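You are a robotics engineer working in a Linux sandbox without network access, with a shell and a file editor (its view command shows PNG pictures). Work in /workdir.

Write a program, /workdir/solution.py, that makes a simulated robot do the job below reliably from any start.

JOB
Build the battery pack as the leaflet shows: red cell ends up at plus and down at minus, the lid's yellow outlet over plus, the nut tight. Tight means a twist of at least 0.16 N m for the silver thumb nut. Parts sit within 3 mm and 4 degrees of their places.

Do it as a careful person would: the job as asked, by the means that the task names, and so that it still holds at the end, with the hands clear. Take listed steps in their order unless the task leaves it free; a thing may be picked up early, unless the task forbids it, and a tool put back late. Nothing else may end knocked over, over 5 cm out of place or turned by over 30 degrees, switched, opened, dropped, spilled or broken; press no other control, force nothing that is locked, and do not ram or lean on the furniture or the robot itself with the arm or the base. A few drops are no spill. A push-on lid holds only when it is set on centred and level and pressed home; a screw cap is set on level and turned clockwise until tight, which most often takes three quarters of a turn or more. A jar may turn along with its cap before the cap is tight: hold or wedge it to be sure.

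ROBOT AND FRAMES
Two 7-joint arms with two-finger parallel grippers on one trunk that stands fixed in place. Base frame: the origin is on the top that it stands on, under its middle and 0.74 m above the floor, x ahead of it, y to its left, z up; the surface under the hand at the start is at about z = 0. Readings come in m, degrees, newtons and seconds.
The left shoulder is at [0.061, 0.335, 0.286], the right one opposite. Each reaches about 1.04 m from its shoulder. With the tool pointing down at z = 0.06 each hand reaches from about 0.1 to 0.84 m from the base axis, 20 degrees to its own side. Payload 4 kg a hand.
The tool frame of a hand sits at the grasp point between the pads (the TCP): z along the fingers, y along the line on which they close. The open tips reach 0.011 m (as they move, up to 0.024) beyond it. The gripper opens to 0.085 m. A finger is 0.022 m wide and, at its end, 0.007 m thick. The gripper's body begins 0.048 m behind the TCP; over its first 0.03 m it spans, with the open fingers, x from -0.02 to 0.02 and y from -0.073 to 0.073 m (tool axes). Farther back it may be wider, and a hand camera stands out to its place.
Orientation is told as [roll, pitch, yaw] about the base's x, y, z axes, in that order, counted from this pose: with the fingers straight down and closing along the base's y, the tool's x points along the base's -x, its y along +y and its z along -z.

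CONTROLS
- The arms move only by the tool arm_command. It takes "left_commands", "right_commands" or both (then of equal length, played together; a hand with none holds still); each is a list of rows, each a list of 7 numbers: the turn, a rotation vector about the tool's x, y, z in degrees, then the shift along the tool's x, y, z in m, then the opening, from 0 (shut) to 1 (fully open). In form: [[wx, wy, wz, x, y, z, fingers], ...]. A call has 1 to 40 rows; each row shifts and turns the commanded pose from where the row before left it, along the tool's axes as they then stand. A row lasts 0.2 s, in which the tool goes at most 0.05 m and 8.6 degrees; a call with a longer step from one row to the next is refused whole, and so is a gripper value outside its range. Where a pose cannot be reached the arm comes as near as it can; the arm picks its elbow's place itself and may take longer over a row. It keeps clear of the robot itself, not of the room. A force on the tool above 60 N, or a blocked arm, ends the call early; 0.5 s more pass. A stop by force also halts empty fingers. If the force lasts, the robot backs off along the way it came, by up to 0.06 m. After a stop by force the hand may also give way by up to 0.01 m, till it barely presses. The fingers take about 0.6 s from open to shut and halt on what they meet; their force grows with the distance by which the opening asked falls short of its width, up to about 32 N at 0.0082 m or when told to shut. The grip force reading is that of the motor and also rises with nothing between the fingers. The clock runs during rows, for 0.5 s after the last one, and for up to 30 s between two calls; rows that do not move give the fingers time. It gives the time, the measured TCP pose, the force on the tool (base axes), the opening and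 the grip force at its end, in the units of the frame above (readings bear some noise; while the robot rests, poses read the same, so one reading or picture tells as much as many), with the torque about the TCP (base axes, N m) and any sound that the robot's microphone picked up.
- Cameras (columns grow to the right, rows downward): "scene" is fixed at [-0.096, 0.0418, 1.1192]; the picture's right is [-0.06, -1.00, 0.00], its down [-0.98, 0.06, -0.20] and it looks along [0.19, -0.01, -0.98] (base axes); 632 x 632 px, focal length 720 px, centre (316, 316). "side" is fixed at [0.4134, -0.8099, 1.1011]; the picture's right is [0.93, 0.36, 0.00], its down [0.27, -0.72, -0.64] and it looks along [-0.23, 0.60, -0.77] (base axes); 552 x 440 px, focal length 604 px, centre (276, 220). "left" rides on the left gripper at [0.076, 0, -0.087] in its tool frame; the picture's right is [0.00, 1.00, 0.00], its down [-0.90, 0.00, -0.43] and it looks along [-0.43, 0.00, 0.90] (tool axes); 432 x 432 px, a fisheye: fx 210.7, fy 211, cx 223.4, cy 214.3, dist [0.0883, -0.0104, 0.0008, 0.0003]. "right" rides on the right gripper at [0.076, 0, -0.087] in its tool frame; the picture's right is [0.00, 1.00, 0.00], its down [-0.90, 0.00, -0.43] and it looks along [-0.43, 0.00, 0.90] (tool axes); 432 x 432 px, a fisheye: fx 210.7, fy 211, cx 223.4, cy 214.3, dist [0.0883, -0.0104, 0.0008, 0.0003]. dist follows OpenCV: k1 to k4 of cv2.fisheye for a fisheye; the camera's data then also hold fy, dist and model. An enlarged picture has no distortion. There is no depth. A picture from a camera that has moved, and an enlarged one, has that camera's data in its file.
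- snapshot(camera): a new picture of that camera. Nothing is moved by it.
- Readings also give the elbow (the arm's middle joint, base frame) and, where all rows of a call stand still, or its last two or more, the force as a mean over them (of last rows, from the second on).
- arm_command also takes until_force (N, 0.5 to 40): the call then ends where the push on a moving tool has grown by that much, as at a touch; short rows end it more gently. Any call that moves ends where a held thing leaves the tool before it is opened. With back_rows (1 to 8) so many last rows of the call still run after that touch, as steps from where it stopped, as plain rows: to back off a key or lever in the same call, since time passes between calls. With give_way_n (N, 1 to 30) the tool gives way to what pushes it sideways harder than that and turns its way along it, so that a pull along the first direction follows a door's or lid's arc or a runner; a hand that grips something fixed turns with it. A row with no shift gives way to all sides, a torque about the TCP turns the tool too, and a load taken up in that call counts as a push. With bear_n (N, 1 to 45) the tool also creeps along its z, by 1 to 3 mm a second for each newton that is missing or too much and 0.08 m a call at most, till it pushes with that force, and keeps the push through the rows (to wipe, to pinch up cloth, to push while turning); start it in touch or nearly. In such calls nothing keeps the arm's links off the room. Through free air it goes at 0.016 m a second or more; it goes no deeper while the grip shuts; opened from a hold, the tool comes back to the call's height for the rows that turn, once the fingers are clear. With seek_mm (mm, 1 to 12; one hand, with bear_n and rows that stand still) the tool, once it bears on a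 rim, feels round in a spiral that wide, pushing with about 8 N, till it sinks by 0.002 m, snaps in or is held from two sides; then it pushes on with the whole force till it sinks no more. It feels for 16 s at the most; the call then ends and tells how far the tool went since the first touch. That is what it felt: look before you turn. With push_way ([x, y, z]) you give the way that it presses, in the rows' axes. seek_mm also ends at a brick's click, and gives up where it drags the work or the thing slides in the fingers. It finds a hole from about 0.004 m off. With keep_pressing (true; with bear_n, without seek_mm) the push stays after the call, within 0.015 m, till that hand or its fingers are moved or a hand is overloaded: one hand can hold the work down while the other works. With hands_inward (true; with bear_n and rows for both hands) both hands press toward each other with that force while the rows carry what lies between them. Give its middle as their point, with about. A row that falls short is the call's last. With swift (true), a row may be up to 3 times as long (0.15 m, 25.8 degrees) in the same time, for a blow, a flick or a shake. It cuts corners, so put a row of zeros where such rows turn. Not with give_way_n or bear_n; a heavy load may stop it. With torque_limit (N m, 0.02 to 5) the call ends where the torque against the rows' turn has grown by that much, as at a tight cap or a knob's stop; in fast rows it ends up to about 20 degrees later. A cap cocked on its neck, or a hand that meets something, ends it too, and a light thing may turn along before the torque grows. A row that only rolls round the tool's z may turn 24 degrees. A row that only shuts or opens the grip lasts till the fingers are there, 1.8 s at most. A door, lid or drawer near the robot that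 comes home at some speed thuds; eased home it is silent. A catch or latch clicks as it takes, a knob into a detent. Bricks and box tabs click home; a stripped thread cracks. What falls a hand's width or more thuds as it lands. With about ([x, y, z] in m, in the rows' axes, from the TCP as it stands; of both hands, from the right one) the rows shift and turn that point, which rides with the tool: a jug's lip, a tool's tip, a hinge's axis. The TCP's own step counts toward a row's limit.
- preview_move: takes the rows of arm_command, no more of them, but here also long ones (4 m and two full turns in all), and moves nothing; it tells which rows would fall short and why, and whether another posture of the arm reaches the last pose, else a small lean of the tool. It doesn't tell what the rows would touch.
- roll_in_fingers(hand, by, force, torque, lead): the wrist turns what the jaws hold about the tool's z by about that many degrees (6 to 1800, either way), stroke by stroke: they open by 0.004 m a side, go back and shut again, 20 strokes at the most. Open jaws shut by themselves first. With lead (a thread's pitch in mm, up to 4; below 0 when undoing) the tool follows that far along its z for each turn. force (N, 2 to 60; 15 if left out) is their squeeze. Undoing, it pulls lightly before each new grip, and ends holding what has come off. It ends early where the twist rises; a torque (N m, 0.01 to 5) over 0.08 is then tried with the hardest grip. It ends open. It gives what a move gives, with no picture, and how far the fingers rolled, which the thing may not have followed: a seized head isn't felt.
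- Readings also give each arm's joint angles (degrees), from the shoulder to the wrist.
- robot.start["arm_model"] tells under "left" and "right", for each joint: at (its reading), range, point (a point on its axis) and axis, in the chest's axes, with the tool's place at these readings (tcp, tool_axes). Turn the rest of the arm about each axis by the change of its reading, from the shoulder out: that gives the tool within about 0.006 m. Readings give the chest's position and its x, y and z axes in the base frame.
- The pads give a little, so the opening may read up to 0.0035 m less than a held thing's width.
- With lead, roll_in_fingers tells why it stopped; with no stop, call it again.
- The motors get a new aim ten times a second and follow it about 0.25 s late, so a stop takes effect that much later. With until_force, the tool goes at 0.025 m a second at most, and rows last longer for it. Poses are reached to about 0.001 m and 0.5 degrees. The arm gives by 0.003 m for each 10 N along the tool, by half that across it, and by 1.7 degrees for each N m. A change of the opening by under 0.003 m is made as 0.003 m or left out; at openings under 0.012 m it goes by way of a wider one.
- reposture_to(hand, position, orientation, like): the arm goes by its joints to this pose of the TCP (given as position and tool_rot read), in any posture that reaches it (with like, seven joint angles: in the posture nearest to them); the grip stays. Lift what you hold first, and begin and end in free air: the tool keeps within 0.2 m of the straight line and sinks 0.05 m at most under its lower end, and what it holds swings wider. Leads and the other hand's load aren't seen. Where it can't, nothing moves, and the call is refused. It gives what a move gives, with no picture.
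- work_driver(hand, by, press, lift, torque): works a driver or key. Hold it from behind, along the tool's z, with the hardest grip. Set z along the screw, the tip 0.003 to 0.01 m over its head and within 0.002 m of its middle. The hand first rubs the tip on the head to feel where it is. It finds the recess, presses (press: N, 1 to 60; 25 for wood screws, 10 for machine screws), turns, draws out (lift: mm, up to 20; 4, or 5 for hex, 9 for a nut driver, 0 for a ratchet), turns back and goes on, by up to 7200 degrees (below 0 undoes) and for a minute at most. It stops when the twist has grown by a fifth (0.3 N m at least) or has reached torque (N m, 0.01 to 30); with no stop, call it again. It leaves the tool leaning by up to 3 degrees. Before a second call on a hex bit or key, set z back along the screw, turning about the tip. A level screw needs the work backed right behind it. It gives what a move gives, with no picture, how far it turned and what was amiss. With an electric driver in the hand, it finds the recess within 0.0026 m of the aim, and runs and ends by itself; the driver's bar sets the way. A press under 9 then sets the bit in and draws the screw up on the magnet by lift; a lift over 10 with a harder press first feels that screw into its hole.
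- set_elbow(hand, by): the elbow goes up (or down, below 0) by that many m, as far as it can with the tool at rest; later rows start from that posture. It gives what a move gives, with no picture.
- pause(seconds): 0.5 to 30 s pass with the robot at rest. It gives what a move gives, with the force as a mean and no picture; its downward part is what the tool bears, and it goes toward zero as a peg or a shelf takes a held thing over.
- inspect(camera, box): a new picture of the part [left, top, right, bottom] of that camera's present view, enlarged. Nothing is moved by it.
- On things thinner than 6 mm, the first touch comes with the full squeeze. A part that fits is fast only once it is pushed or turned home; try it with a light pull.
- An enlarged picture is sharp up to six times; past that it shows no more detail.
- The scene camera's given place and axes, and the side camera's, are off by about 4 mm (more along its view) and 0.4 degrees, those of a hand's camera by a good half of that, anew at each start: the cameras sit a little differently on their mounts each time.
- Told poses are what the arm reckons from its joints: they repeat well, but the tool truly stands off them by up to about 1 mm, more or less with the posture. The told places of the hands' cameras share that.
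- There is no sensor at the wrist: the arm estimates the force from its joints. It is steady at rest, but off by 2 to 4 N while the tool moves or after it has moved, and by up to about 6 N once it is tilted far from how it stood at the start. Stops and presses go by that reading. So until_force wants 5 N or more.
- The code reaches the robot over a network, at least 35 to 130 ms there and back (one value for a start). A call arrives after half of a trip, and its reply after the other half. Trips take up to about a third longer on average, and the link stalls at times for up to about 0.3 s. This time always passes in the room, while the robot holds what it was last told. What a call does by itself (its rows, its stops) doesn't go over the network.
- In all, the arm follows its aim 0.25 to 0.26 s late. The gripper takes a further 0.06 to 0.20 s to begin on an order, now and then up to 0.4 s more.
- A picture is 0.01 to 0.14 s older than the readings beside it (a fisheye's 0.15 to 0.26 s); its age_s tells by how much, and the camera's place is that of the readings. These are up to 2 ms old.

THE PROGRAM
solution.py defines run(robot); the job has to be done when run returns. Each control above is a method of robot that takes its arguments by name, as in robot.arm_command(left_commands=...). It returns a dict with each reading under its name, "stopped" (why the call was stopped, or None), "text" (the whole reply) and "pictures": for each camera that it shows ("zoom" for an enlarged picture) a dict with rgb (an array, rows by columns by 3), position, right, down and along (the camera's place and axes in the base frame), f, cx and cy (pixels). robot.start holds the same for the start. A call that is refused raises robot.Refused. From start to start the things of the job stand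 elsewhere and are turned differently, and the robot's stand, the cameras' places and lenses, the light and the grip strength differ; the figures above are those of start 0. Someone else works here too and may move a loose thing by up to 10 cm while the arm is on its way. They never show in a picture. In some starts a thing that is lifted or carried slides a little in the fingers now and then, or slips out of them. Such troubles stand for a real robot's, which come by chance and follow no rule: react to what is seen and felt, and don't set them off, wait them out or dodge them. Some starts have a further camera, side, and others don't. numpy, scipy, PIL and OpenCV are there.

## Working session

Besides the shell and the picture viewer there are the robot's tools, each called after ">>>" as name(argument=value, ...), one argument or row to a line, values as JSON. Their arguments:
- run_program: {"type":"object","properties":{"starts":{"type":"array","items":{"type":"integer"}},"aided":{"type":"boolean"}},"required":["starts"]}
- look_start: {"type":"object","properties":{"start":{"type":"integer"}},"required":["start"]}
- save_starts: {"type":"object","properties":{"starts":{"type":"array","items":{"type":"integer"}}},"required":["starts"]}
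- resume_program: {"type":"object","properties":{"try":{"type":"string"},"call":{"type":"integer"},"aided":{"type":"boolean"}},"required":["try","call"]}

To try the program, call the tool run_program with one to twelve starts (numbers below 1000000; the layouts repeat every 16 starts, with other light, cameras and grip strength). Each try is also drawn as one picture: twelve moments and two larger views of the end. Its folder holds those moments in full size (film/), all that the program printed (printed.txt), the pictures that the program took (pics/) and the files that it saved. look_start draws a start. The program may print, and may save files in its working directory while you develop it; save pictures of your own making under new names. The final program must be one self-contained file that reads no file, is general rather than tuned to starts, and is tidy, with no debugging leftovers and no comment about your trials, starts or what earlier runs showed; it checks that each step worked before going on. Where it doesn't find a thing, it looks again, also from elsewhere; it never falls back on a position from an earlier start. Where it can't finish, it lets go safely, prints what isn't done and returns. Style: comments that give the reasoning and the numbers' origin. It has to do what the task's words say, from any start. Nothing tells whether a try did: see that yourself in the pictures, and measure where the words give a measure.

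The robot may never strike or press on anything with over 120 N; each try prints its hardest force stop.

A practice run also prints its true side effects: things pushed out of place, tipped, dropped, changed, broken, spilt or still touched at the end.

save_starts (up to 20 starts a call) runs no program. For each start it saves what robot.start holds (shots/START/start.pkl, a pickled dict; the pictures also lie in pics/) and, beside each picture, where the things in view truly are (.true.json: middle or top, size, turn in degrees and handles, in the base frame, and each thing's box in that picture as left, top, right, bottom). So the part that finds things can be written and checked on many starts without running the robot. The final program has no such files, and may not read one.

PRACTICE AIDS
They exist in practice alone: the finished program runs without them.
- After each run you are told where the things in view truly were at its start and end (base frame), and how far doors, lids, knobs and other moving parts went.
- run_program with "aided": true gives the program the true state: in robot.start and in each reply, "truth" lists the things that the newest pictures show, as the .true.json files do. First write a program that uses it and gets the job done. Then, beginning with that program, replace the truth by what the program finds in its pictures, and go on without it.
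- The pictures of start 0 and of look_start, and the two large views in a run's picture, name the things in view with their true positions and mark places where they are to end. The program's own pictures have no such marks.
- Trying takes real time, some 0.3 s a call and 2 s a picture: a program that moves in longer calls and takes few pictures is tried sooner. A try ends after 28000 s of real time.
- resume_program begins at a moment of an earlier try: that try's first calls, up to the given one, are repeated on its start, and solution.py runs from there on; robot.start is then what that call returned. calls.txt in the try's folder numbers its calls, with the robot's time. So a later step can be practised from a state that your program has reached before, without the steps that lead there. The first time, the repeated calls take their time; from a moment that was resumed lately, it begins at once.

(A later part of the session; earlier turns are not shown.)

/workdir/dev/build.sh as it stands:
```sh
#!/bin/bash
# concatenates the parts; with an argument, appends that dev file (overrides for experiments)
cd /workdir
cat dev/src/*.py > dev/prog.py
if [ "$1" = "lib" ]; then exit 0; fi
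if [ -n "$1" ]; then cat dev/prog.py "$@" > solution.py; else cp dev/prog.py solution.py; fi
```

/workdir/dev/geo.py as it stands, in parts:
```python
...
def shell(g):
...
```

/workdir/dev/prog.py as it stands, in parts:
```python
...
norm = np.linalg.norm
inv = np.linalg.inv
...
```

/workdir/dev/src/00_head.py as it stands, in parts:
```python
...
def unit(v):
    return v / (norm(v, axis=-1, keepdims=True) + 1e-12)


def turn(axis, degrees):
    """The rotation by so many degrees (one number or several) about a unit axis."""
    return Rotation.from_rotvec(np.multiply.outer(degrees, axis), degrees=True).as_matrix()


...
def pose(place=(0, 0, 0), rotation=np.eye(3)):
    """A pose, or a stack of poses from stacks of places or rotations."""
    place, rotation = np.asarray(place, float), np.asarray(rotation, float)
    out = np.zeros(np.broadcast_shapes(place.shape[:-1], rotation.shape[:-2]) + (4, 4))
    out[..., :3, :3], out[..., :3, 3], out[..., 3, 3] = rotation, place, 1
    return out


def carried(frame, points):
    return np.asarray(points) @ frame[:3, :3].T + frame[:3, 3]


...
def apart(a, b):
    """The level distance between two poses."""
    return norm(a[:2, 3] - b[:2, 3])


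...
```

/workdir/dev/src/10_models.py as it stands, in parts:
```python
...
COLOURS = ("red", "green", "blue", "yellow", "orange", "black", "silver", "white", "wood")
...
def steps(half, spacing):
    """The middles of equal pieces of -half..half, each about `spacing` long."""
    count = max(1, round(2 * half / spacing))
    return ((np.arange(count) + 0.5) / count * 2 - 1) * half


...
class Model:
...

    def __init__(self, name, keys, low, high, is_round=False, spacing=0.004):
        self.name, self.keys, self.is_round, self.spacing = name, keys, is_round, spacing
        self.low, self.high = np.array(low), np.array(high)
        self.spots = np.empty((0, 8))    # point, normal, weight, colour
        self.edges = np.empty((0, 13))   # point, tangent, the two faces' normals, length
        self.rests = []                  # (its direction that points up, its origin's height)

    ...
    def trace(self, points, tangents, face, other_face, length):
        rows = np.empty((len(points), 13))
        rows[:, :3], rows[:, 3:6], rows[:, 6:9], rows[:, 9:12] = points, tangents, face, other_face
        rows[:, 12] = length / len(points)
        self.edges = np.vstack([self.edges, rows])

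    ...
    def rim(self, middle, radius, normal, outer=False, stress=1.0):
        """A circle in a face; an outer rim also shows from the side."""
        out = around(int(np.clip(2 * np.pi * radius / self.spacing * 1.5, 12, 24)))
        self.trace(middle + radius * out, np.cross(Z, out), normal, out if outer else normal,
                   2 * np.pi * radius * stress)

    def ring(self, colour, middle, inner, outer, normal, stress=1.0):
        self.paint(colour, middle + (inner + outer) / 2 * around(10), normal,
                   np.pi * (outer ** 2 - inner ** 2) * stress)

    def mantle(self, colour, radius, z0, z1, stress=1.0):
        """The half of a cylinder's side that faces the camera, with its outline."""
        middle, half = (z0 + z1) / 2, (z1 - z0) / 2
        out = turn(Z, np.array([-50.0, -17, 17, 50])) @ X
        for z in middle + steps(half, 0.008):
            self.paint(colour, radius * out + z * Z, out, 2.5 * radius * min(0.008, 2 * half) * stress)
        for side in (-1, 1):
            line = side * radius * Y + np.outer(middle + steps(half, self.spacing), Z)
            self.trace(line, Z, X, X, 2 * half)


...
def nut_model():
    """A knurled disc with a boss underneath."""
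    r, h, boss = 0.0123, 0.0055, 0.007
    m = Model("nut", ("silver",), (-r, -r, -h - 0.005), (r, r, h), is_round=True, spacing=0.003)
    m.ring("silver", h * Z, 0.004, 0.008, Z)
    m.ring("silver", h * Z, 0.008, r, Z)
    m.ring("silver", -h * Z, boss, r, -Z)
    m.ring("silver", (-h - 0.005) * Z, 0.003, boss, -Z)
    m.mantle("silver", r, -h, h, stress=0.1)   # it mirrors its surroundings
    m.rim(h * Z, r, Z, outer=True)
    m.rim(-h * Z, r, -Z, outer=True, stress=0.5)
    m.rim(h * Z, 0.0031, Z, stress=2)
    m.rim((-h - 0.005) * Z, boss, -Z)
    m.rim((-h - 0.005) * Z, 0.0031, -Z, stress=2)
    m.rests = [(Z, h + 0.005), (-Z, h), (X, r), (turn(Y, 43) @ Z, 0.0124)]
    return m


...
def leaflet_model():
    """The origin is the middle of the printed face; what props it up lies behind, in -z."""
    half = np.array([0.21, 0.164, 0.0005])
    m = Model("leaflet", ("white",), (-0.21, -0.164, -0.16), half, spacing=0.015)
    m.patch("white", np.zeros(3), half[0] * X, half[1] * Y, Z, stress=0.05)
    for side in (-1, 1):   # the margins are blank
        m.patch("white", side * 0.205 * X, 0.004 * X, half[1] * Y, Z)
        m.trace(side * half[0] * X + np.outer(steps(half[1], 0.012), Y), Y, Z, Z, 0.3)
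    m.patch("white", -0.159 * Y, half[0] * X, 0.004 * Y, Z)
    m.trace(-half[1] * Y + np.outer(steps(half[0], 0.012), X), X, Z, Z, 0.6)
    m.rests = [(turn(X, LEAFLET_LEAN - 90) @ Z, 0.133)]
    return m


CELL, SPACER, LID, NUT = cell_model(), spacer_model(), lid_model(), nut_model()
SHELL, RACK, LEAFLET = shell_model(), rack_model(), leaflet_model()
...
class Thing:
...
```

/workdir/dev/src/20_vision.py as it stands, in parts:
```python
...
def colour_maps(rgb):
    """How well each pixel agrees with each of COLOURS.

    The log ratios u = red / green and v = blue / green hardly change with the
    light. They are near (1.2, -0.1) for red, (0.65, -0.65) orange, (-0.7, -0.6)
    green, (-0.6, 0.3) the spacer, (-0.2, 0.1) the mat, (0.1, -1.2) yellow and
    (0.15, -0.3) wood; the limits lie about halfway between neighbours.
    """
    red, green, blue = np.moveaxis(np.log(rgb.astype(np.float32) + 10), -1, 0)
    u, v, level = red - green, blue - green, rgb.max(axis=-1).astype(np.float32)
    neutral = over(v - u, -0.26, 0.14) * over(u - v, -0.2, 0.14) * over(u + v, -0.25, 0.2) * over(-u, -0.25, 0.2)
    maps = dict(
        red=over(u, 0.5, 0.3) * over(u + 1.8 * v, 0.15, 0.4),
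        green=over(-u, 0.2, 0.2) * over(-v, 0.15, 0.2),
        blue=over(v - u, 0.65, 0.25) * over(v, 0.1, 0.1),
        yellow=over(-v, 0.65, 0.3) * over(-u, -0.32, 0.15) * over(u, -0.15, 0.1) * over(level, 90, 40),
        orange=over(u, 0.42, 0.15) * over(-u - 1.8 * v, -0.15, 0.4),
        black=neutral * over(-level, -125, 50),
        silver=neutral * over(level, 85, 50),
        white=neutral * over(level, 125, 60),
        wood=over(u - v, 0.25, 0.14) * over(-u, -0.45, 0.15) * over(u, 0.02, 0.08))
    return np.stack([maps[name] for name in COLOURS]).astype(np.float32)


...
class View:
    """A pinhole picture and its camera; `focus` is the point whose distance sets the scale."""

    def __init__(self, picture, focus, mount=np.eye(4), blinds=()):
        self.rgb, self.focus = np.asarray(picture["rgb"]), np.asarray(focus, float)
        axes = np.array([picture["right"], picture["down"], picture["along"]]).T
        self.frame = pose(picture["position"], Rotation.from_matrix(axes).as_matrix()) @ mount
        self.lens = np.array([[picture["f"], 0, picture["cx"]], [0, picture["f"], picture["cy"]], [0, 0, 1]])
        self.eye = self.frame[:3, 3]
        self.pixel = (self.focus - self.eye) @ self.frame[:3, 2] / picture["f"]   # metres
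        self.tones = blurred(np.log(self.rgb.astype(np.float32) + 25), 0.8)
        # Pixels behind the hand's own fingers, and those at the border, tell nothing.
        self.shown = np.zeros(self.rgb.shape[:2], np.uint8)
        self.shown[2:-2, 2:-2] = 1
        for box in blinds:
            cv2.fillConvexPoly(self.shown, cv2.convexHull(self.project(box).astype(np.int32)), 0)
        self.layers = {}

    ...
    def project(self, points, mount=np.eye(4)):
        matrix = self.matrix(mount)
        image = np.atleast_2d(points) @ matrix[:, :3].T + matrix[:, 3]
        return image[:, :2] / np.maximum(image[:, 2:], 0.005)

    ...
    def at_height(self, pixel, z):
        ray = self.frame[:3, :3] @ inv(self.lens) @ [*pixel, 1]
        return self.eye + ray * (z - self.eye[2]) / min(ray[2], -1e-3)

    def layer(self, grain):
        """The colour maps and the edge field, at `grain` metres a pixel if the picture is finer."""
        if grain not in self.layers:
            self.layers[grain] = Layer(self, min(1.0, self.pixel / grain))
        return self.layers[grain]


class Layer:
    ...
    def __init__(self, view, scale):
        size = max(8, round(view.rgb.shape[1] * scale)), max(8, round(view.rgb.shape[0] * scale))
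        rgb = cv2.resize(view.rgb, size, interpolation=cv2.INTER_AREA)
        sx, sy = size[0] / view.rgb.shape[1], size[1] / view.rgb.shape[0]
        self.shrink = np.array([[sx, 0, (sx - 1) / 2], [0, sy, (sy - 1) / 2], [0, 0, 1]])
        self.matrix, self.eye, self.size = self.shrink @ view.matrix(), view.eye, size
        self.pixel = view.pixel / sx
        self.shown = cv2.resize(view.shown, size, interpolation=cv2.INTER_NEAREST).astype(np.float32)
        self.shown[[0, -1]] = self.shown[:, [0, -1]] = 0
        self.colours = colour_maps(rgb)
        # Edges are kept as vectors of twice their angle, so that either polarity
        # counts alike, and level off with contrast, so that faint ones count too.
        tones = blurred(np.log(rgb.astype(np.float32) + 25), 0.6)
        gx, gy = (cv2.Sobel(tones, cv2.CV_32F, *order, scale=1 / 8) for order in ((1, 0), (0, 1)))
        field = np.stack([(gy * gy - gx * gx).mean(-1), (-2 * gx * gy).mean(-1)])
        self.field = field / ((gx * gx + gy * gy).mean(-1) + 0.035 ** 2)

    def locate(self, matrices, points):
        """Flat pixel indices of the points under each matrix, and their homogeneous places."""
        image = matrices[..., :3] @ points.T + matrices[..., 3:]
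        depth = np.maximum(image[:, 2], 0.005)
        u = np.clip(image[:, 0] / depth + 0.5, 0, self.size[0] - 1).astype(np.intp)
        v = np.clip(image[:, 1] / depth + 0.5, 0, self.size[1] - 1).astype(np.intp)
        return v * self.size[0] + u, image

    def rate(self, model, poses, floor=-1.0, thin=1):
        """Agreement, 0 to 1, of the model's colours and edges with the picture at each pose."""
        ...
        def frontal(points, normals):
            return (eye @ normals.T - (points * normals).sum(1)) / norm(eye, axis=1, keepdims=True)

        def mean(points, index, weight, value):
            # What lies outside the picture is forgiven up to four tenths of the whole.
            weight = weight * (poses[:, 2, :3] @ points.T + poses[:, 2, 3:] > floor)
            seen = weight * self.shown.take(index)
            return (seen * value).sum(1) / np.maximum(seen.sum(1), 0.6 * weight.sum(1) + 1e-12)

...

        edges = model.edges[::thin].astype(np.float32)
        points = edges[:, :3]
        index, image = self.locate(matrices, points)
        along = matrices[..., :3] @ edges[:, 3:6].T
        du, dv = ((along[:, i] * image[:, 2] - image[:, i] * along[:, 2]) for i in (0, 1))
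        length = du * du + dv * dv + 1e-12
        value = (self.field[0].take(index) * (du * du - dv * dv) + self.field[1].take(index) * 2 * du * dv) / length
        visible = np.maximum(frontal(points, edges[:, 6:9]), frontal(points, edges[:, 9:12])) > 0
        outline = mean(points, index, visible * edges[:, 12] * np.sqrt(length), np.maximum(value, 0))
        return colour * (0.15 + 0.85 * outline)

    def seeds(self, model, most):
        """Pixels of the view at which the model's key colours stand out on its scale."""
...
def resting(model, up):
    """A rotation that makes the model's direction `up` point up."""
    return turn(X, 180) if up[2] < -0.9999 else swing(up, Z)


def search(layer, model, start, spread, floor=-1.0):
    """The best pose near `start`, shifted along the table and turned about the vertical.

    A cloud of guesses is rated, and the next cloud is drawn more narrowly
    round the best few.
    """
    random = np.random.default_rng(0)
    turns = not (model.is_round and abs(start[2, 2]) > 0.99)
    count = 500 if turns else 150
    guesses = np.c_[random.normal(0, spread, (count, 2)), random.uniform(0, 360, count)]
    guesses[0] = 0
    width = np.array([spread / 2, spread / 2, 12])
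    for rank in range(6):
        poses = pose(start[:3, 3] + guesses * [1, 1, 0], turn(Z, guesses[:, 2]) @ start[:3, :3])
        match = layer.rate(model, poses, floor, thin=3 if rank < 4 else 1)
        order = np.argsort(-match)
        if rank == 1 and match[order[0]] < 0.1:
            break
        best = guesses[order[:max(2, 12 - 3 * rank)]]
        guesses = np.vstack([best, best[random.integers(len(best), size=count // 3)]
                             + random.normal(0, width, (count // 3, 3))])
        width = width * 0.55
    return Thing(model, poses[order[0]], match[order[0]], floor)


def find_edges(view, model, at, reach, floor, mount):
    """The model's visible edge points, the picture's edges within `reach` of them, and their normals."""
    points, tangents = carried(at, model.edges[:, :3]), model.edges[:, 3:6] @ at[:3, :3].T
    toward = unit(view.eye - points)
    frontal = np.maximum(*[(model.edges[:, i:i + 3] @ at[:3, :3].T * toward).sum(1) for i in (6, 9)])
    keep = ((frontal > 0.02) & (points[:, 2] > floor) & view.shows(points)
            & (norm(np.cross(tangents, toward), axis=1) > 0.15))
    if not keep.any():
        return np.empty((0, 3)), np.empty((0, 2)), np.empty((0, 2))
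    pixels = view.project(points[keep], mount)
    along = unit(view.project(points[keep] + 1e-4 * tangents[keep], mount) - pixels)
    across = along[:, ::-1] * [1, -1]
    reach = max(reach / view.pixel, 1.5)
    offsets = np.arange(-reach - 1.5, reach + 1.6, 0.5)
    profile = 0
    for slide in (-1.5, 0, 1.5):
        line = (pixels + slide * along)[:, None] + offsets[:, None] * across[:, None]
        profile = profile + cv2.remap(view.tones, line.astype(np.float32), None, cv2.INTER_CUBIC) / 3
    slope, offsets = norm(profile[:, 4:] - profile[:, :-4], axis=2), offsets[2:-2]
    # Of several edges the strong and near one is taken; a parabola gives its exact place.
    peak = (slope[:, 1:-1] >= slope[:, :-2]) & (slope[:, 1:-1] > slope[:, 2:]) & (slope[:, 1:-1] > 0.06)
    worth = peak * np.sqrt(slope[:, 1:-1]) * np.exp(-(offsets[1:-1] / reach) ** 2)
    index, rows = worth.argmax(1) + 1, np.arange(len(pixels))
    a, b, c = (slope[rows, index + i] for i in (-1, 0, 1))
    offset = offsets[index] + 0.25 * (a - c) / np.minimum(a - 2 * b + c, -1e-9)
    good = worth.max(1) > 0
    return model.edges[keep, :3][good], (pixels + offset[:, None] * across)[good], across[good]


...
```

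View /workdir/view/a.png

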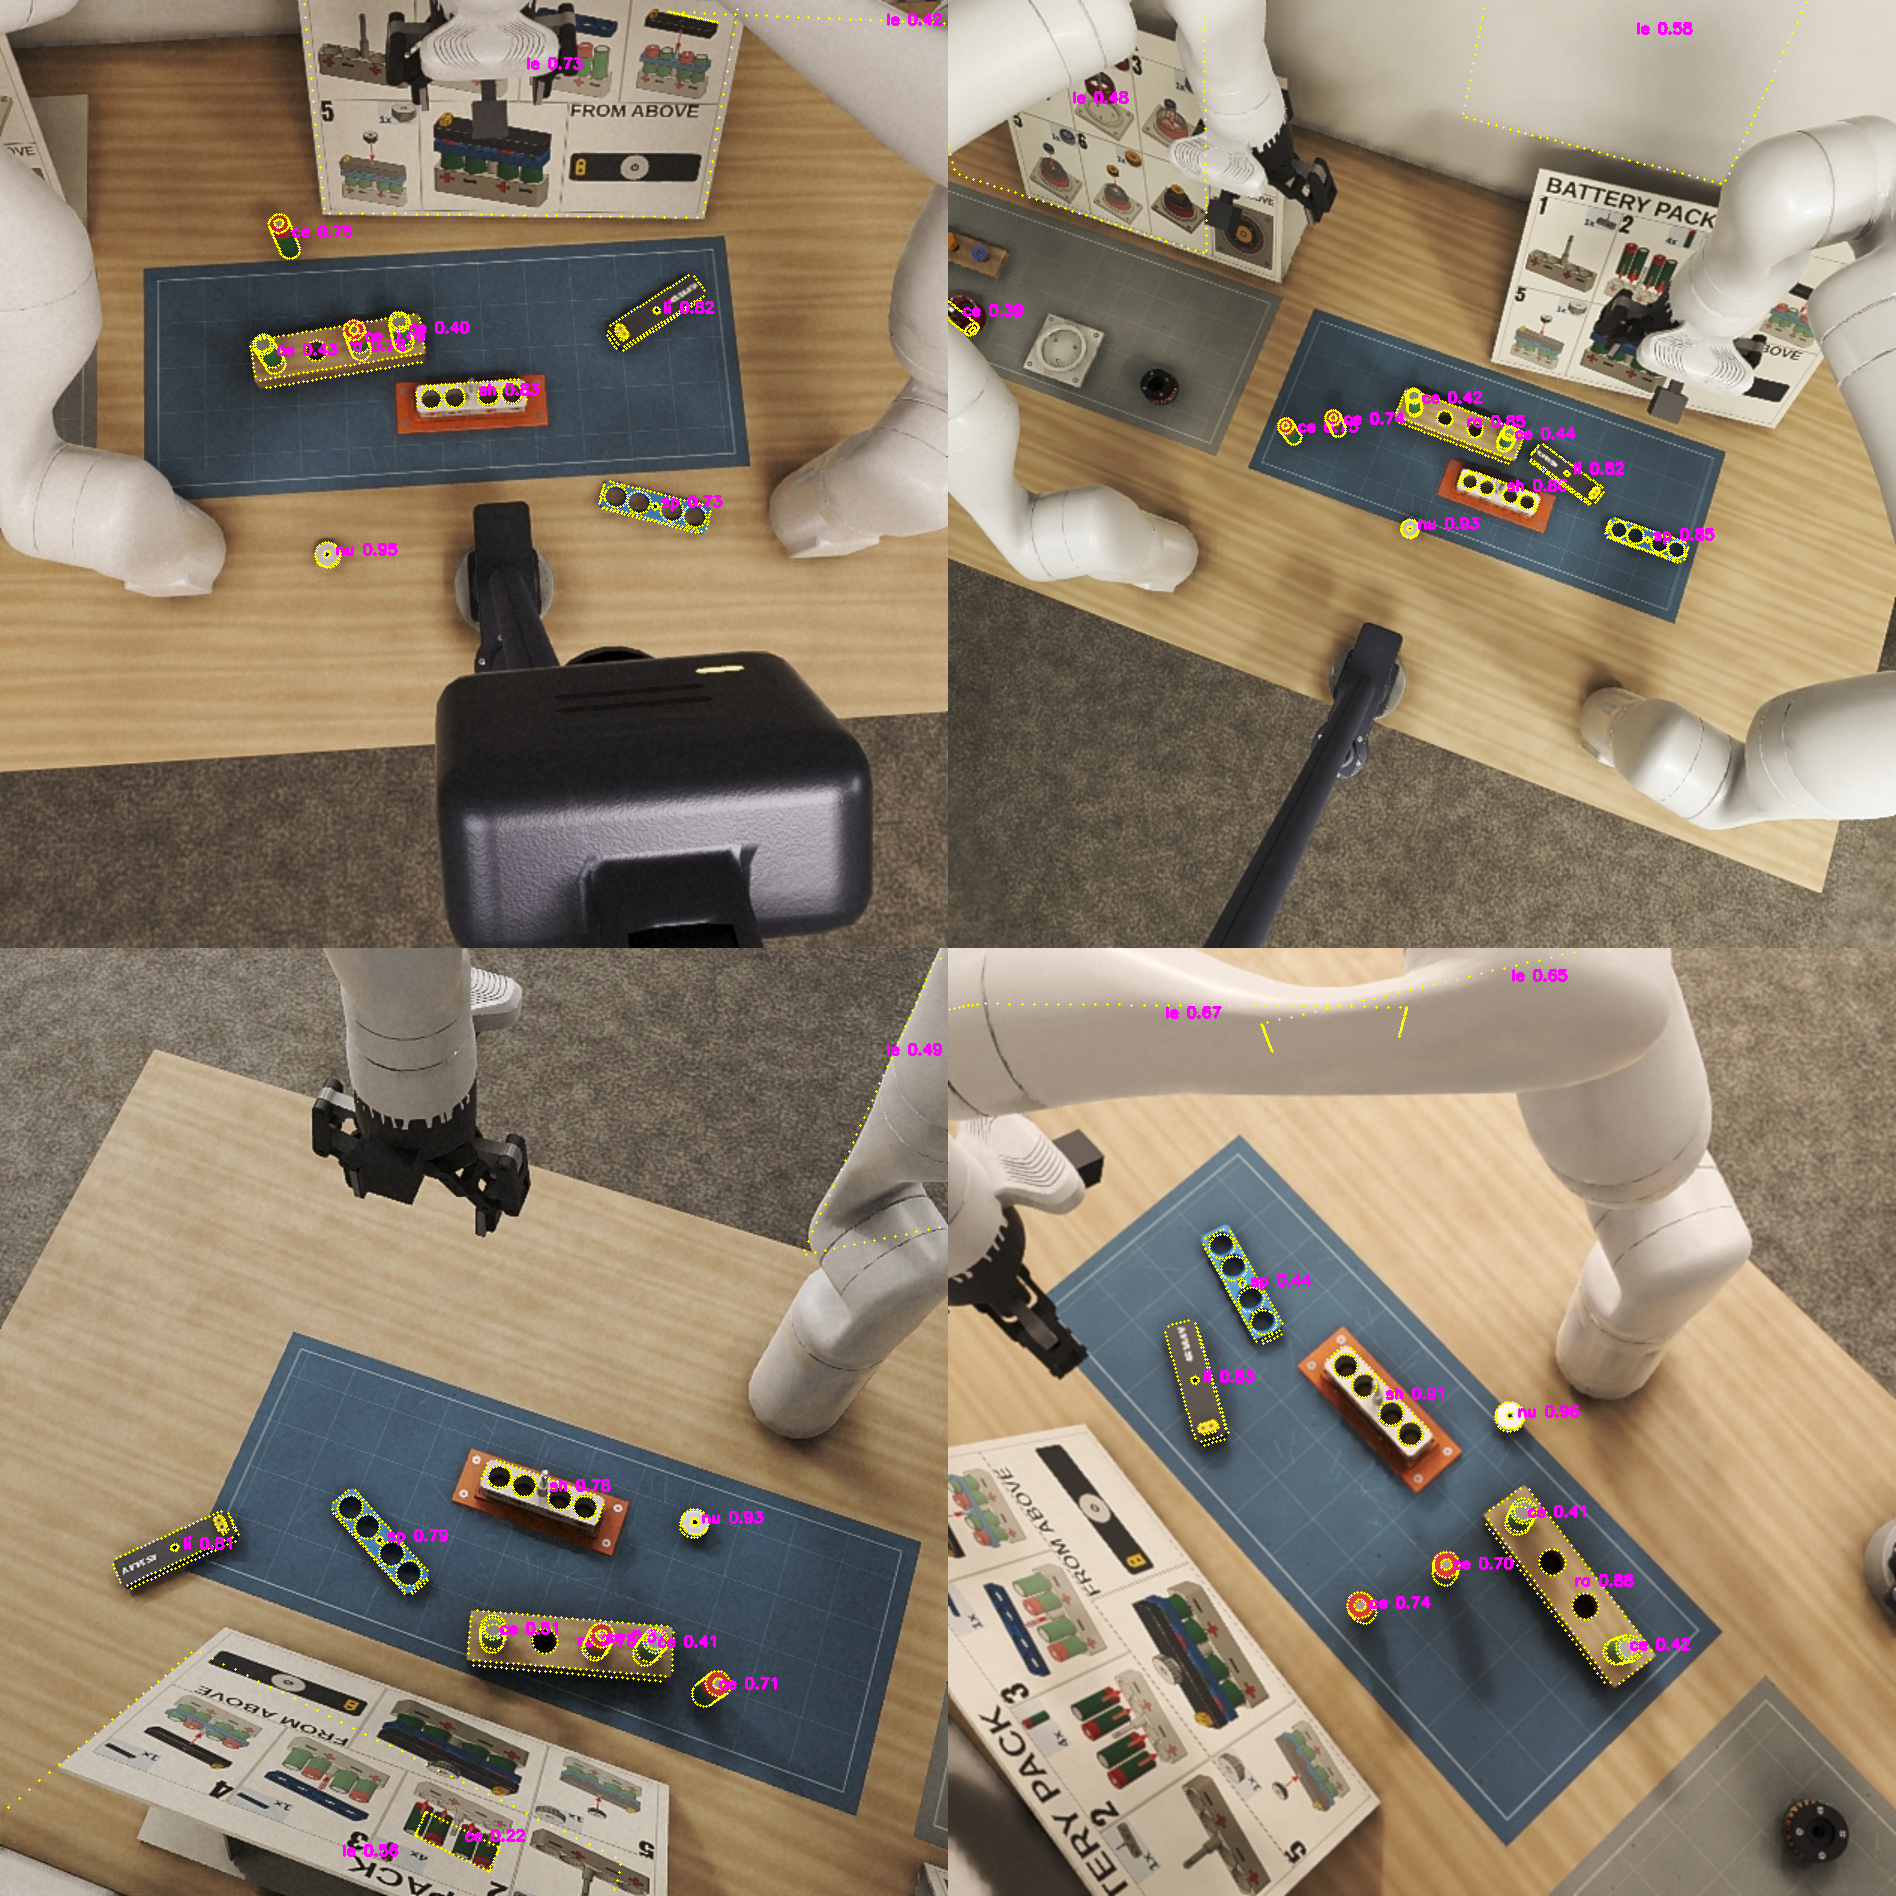

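```bash
cd /workdir; python3 - <<'E'
import re
p='dev/src/10_models.py'; s=open(p).read()
s=s.replace("""            self.trace(line, Z, X, X, 2 * half)""","""            self.trace(line, Z, unit(side * Y + 2 * X), unit(side * Y - 2 * X), 2 * half)""")
s=s.replace("""        m.trace(side * half[0] * X + np.outer(steps(half[1], 0.012), Y), Y, Z, Z, 0.3)""","""        m.trace(side * half[0] * X + np.outer(steps(half[1], 0.012), Y), Y, Z, unit(side * X - 9 * Z), 0.3)""")
s=s.replace("""    m.trace(-half[1] * Y + np.outer(steps(half[0], 0.012), X), X, Z, Z, 0.6)""","""    m.trace(-half[1] * Y + np.outer(steps(half[0], 0.012), X), X, Z, unit(-Y - 9 * Z), 0.6)""")
s=s.replace("""    m.rim(h * Z, 0.0031, Z, stress=2)
""","""    m.rim(h * Z, 0.0031, Z, stress=2)
    m.ring("black", h * Z, 0, 0.002, Z, stress=6)
""")
open(p,'w').write(s)
p='dev/src/20_vision.py'; s=open(p).read()
s=s.replace("""    def __init__(self, picture, focus, mount=np.eye(4), blinds=()):
        self.rgb, self.focus = np.asarray(picture["rgb"]), np.asarray(focus, float)
""","""    def __init__(self, picture, focus, mount=np.eye(4), gains=(1, 1, 1), blinds=()):
        self.rgb, self.focus = np.float32(picture["rgb"]) * np.float32(gains), np.asarray(focus, float)
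""")
s=s.replace("np.log(self.rgb.astype(np.float32) + 25)","np.log(self.rgb + 25)").replace("np.log(rgb.astype(np.float32) + 25)","np.log(rgb + 25)").replace("np.log(rgb.astype(np.float32) + 10)","np.log(rgb + 10)").replace("rgb.max(axis=-1).astype(np.float32)","rgb.max(axis=-1)")
s=s.replace("""        visible = np.maximum(frontal(points, edges[:, 6:9]), frontal(points, edges[:, 9:12])) > 0
        outline = mean(points, index, visible * edges[:, 12] * np.sqrt(length), np.maximum(value, 0))
        return colour * (0.15 + 0.85 * outline)
""","""        one, other = frontal(points, edges[:, 6:9]) > 0, frontal(points, edges[:, 9:12]) > 0
        # On the outline, where only one face shows, the model's colour has to end.
        beyond, _ = self.locate(matrices, points + model.spacing * unit(edges[:, 6:9] + edges[:, 9:12]))
        value = value - 0.7 * (one != other) * self.colours[COLOURS.index(model.keys[0])].take(beyond)
        outline = mean(points, index, (one | other) * edges[:, 12] * np.sqrt(length), value)
        return colour * (0.2 + 0.8 * outline)
""")
s=s.replace("""    def layer(self, grain):""","""    def balance(self, shell):
        \"\"\"The gains that make the shell's top the slightly warm white that it is.\"\"\"
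        spots = SHELL.spots[SHELL.spots[:, 7] == COLOURS.index("white"), :3]
        pixels = np.float32(self.project(carried(shell.pose, spots)))
        samples = cv2.remap(self.rgb, pixels[None], None, cv2.INTER_NEAREST)[0]
        white = samples[samples[:, 2] >= np.median(samples[:, 2])].mean(0) + 1
        return np.clip(np.array([1.02, 1, 0.95]) * white[1] / white, 0.85, 1.18)

    def layer(self, grain):""")
s=s.replace('''def find_edges(''','''def inside(thing, point, margin=0.0):
    """Whether the point lies over or under a level thing's outline."""
    local = carried(inv(thing.pose), point)[:2]
    return np.all(local > thing.model.low[:2] - margin) and np.all(local < thing.model.high[:2] + margin)


def distinct(things):
    """The best of each group of matches that claim the same room."""
    kept = []
    for thing in sorted(things, key=lambda t: -t.match):
        if not any(clash(thing, other) for other in kept):
            kept.append(thing)
    return kept


def spine(thing):
    """Points along a thing's longest axis."""
    size = thing.model.high - thing.model.low
    return carried(thing.pose, np.outer(np.linspace(-0.4, 0.4, 9), size * (size == size.max())))


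def clash(a, b):
    gaps = norm(spine(a)[:, None] - spine(b)[None], axis=2)
    return gaps.min() < (0.017 if a.model is b.model else 0.011) or apart(a.pose, b.pose) < 0.012


def detect(view, model, supports=(), expected=(), most=12):
    """Matches of the model in the view, best first.

    Each seed is tried in every way that the model can rest, on the table and
    on or in those `supports` (thing, height of its top, depth of its holes)
    that lie under it.
    """
    size = (model.high - model.low).max()
    layer = view.layer(0.004 if model is LEAFLET else 0.001)
    found = []
    for pixel in list(layer.seeds(model, most)) + [view.project(thing.place)[0] for thing in expected]:
        trials = []
        for (up, height), (holder, top, depth) in itertools.product(model.rests, [(None, 0, 0), *supports]):
            sunk = model is CELL and up[2] != 0 and depth > 0
            place = view.at_height(pixel, height + top - sunk * depth)
            if holder is None or inside(holder, place, 0.02):
                trial = search(layer, model, pose(place, resting(model, up)), 0.15 * size, top if sunk else -1)
                if (inside(holder, trial.place) if holder else
                        not any(inside(other, trial.place, -0.003) for other, _, _ in supports)):
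                    trials.append(trial)
        found += sorted(trials, key=lambda t: -t.match)[:1]
    return distinct(found)


def find_edges(''')
open(p,'w').write(s)
E
dev/build.sh lib; cat > dev/t2.py <<'E'
import sys,glob,json,pickle,time; sys.path.insert(0,'/workdir/dev')
from t1 import *
NAMES={'cell':'green cell','spacer':'blue cell spacer','lid':'black contact lid','nut':'silver thumb nut','shell':'white pack shell','rack':'wooden cell rack','leaflet':'leaflet'}
cam=sys.argv[1]; st={k:([],[]) for k in NAMES}
for d in sorted(glob.glob('shots/*'),key=lambda s:int(s.split('/')[1])):
    n=d.split('/')[1]; s=pickle.load(open(d+'/start.pkl','rb'))
    try: T=json.load(open(d+f'/pics/000_{cam}.true.json'))['things']
    except: continue
    pic=s['pictures'][cam]; v=View(pic,[.3,-.1,0]); f=v.at_height((pic['cx'],pic['cy']),0); v=View(pic,f)
    sh=detect(v,SHELL)
    if not sh or sh[0].match<.4: print(n,'no shell',[t.match for t in sh[:2]]); continue
    v=View(pic,sh[0].place,gains=v.balance(sh[0]))
    R={'shell':sh,'rack':detect(v,RACK),'leaflet':detect(v,LEAFLET)}
    sup=[(sh[0],.034,.026),(R['rack'][0],.03,.024)]
    for m in (CELL,SPACER,LID,NUT): R[m.name]=detect(v,m,sup)
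    for k,r in R.items():
        tr=[t for t in T if t['name']==NAMES[k] and (k!='leaflet' or abs(t['centre'][1]-sh[0].place[1])<.3)]; used=set()
        for t in tr:
            c=[q for q in r if norm(q.place[:2]-t['centre'][:2])<(.03 if k=='leaflet' else .018)]
            st[k][0].append((round(float(c[0].match),2) if c else 0,n)); used|={id(q) for q in c}
            if c and k in('cell','lid','nut','spacer') and abs(c[0].up[2]-np.cos(np.radians(t['tilt'])))>.1: print(n,k,'wrong pose',np.round(c[0].up,1),t['tilt'],c[0].match)
        fp=[q for q in r if id(q) not in used and abs(q.place[1]-sh[0].place[1])<.4 and -.05<q.place[0]<.65]
        if fp: st[k][1].append((round(float(fp[0].match),2),n,np.round(fp[0].place[:2],2).tolist()))
for k,(a,b) in st.items():
    a.sort(); b.sort(reverse=True); print(k,'true',len(a),'med',a[len(a)//2][0],a[:7],'\n    false',b[:5])
E
time python3 dev/t2.py scene
```

```text
2 lid wrong pose [ 0.1  0.  -1. ] 0 0.4939790631613685
6 no shell [np.float64(0.3397361190725273)]
16 nut wrong pose [0.7 0.  0.7] 0 0.7649929902710854
18 lid wrong pose [ 0.1  0.  -1. ] 0 0.5820795969206339
22 no shell [np.float64(0.39975627271111036), np.float64(0.07257392444429049)]
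40 nut wrong pose [0.7 0.  0.7] 0 0.8607164118898606
50 lid wrong pose [ 0.1  0.  -1. ] 0 0.5626910765303631
60 nut wrong pose [0.7 0.  0.7] 0 0.822596990239642
cell true 164 med 0.76 [(0, '60'), (0.41, '7'), (0.42, '60'), (0.42, '7'), (0.45, '60'), (0.52, '30'), (0.53, '7')] 
    false [(0.28, '11', [0.57, -0.02]), (0.27, '36', [0.59, 0.1]), (0.25, '61', [0.58, -0.12]), (0.25, '50', [0.54, 0.05]), (0.25, '34', [0.53, 0.04])]
spacer true 41 med 0.8 [(0.25, '62'), (0.26, '30'), (0.57, '14'), (0.68, '4'), (0.69, '61'), (0.71, '32'), (0.72, '46')] 
    false [(0.14, '14', [0.59, -0.64]), (0.13, '53', [0.57, -0.19]), (0.1, '27', [0.61, -0.02]), (0.1, '20', [0.63, 0.05]), (0.09, '62', [0.57, -0.74])]
lid true 41 med 0.74 [(0.49, '2'), (0.56, '50'), (0.58, '18'), (0.6, '30'), (0.62, '48'), (0.64, '16'), (0.67, '60')] 
    false [(0.53, '39', [0.58, -0.03]), (0.52, '59', [0.61, 0.02]), (0.51, '46', [0.46, -0.71]), (0.51, '38', [0.51, -0.65]), (0.5, '52', [0.49, 0.11])]
nut true 41 med 0.89 [(0.76, '16'), (0.78, '20'), (0.81, '23'), (0.82, '5'), (0.82, '60'), (0.83, '4'), (0.84, '12')] 
    false [(0.75, '2', [0.59, 0.3]), (0.71, '13', [0.29, -0.02]), (0.69, '38', [0.02, -0.34]), (0.69, '37', [0.29, -0.02]), (0.69, '29', [0.56, 0.05])]
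shell true 41 med 0.84 [(0.73, '60'), (0.75, '43'), (0.77, '59'), (0.77, '8'), (0.78, '48'), (0.79, '27'), (0.8, '39')] 
    false [(0.18, '30', [0.56, -0.59]), (0.17, '40', [0.53, -0.38]), (0.16, '52', [0.6, 0.07]), (0.15, '36', [0.58, 0.02]), (0.14, '60', [0.52, 0.07])]
rack true 41 med 0.79 [(0, '7'), (0.32, '60'), (0.67, '39'), (0.69, '54'), (0.7, '16'), (0.72, '38'), (0.73, '32')] 
    false [(0.49, '24', [0.49, -0.55]), (0.48, '29', [0.65, 0.07]), (0.46, '62', [0.2, -0.2]), (0.45, '45', [0.49, -0.13]), (0.45, '30', [0.39, -0.44])]
leaflet true 41 med 0 [(0, '12'), (0, '13'), (0, '14'), (0, '16'), (0, '18'), (0, '2'), (0, '23')] 
    false [(0.51, '14', [0.63, -0.74]), (0.36, '30', [0.5, -0.69]), (0.34, '60', [0.44, 0.34]), (0.32, '4', [-0.01, -0.29]), (0.32, '20', [0.45, -0.4])]
real	1m0.563s
user	0m59.638s
sys	0m0.649s
```

```bash
cd /workdir; python3 - <<'E'
p='dev/src/20_vision.py'; s=open(p).read()
a=s.index("def search("); b=s.index("def inside(")
s=s[:a]+'''def search(view, model, start, spread, floor=-1.0, yaw=180):
    """The best pose near `start`, shifted along the table and turned by up to `yaw`.

    A cloud of guesses is rated, and the next cloud is drawn more narrowly
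    round the best few. The first clouds are rated on a coarse copy of the
    picture, where a near miss still counts.
    """
    random = np.random.default_rng(0)
    count = 200 if model.is_round and abs(start[2, 2]) > 0.99 else 600 if model.is_round else 1200
    guesses = np.c_[random.normal(0, spread, (count, 2)), random.uniform(-yaw, yaw, count)]
    guesses[0] = 0
    width = np.array([spread / 2.5, spread / 2.5, yaw / 16 + 2])
    for rank in range(7):
        poses = pose(start[:3, 3] + guesses * [1, 1, 0], turn(Z, guesses[:, 2]) @ start[:3, :3])
        layer = view.layer(model.grain * (2.5 if rank < 2 and spread > 0.005 else 1))
        match = layer.rate(model, poses, floor, thin=3 if rank < 4 else 1)
        order = np.argsort(-match)
        if rank == 3 and match[order[0]] < 0.15:
            break
        best = guesses[order[:max(2, 20 - 4 * rank)]]
        fresh = best[random.integers(len(best), size=count // (3 if rank < 3 else 8))]
        guesses = np.vstack([best, best + [0, 0, 180 * (yaw == 180)], fresh + random.normal(0, width, fresh.shape)])
        width = width * 0.6
    return Thing(model, poses[order[0]], match[order[0]], floor)


'''+s[b:]
s=s.replace("""    layer = view.layer(0.004 if model is LEAFLET else 0.001)
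    found = []
    for pixel in list(layer.seeds(model, most)) + [view.project(thing.place)[0] for thing in expected]:""","""    found = []
    seeds = view.layer(model.grain).seeds(model, most)
    for pixel in [*seeds, *(view.project(thing.place)[0] for thing in expected)]:""")
s=s.replace("search(layer, model, pose(place","search(view, model, pose(place")
s=s.replace('''def find_edges(''','''def detect_leaflets(view, shell):
    """Leaflets stand behind the work and face the robot; arms and wall are as white, so no seeds."""
    (up, height), = LEAFLET.rests
    found = [search(view, LEAFLET, pose([shell.place[0] + 0.29, shell.place[1] + dy, height],
                                        turn(Z, -90) @ resting(LEAFLET, up)), 0.05, yaw=15)
             for dy in np.arange(-0.8, 0.81, 0.1)]
    return distinct(found)


def find_edges(''')
s=s.replace("""    gaps = norm(spine(a)[:, None] - spine(b)[None], axis=2)
""","""    if a.model is b.model is LEAFLET:
        return apart(a.pose, b.pose) < 0.35
    gaps = norm(spine(a)[:, None] - spine(b)[None], axis=2)
""")
open(p,'w').write(s)
p='dev/src/10_models.py'; s=open(p).read()
s=s.replace("is_round=False, spacing=0.004):","is_round=False, spacing=0.004, grain=0.001):")
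s=s.replace("""        self.name, self.keys, self.is_round, self.spacing = name, keys, is_round, spacing
""","""        self.name, self.keys, self.is_round = name, keys, is_round   # keys: its telling colours
        self.spacing, self.grain = spacing, grain   # of its points; of the pixels it is sought in
""")
s=s.replace("half, spacing=0.015)","half, spacing=0.015, grain=0.004)")
open(p,'w').write(s)
E
sed -i "s/'leaflet':detect(v,LEAFLET)/'leaflet':detect_leaflets(v,sh[0])/" dev/t2.py; dev/build.sh lib;  time python3 dev/t2.py scene
```

```text
0 no shell [np.float64(0.35556044744607346), np.float64(0.16175727193674938)]
4 no shell [np.float64(0.34712852391026566), np.float64(0.245286046749883)]
5 no shell [np.float64(0.38236504429083934), np.float64(0.1998154282486661)]
8 no shell [np.float64(0.36434318073506256), np.float64(0.193245132096958)]
16 no shell [np.float64(0.36575647007264356), np.float64(0.2180654780257684)]
20 no shell [np.float64(0.36571922286748754), np.float64(0.233086973068536)]
29 no shell [np.float64(0.34807247709014916), np.float64(0.07734508768909887)]
32 no shell [np.float64(0.37046878260529326), np.float64(0.22364533011149423)]
34 no shell [np.float64(0.3561469477484727), np.float64(0.12702635469239731)]
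36 no shell [np.float64(0.36205320017411236), np.float64(0.20516164442189147)]
38 no shell [np.float64(0.35240344060897594)]
39 no shell [np.float64(0.3376492240400913), np.float64(0.13091142061609418)]
40 nut wrong pose [0.7 0.  0.7] 0 0.8697232070357377
43 no shell [np.float64(0.3929190309635067), np.float64(0.11824768025495311)]
44 no shell [np.float64(0.35338166244455527)]
50 no shell [np.float64(0.3766145212815661), np.float64(0.1845613916710716)]
53 no shell [np.float64(0.3661925448599627), np.float64(0.05430336288711165)]
54 nut wrong pose [0.7 0.  0.7] 0 0.920053298039973
60 nut wrong pose [0.7 0.  0.7] 0 0.814845552508631
cell true 108 med 0.74 [(0, '60'), (0.42, '60'), (0.42, '7'), (0.42, '7'), (0.45, '60'), (0.53, '7'), (0.54, '30')] 
    false [(0.31, '11', [0.57, 0.03]), (0.26, '48', [0.62, -0.03]), (0.25, '61', [0.58, -0.12]), (0.25, '18', [0.54, 0.05]), (0.23, '27', [0.58, 0.02])]
spacer true 27 med 0.79 [(0.25, '62'), (0.27, '30'), (0.59, '14'), (0.69, '61'), (0.73, '46'), (0.74, '48'), (0.77, '52')] 
    false [(0.16, '14', [0.59, -0.64]), (0.14, '27', [0.59, 0.0]), (0.14, '22', [0.59, -0.59]), (0.12, '62', [0.57, -0.72]), (0.11, '48', [0.5, -0.03])]
lid true 27 med 0.73 [(0.61, '30'), (0.63, '48'), (0.68, '2'), (0.68, '24'), (0.68, '60'), (0.69, '27'), (0.69, '59')] 
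    false [(0.61, '6', [0.63, -0.59]), (0.52, '59', [0.61, 0.02]), (0.51, '52', [0.49, 0.11]), (0.51, '22', [0.5, -0.7]), (0.5, '48', [0.46, -0.2])]
nut true 27 med 0.89 [(0.81, '60'), (0.82, '23'), (0.85, '12'), (0.85, '2'), (0.85, '52'), (0.85, '59'), (0.87, '40')] 
    false [(0.76, '2', [0.59, 0.3]), (0.68, '61', [0.54, 0.04]), (0.68, '23', [0.5, 0.15]), (0.67, '59', [0.54, -0.22]), (0.66, '54', [0.48, -0.75])]
shell true 27 med 0.84 [(0.73, '60'), (0.78, '48'), (0.78, '6'), (0.79, '27'), (0.8, '12'), (0.8, '7'), (0.81, '62')] 
    false [(0.22, '56', [0.63, -0.62]), (0.2, '55', [0.65, -0.29]), (0.2, '52', [0.61, 0.12]), (0.2, '30', [0.59, -0.6]), (0.2, '12', [0.64, -0.05])]
rack true 27 med 0.79 [(0, '7'), (0.32, '60'), (0.7, '54'), (0.73, '48'), (0.74, '13'), (0.74, '55'), (0.74, '61')] 
    false [(0.49, '24', [0.49, -0.55]), (0.46, '62', [0.4, -0.35]), (0.46, '45', [0.49, -0.13]), (0.44, '61', [0.35, 0.28]), (0.43, '56', [0.48, -0.62])]
leaflet true 25 med 0.67 [(0.39, '56'), (0.5, '24'), (0.55, '30'), (0.55, '59'), (0.62, '46'), (0.62, '60'), (0.63, '14')] 
    false [(0.67, '6', [0.55, -0.55]), (0.64, '22', [0.56, -0.55]), (0.23, '28', [0.58, 0.33]), (0.23, '12', [0.57, 0.33]), (0.17, '59', [0.57, -0.42])]
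real	1m12.533s
user	1m20.221s
sys	0m0.550s
```

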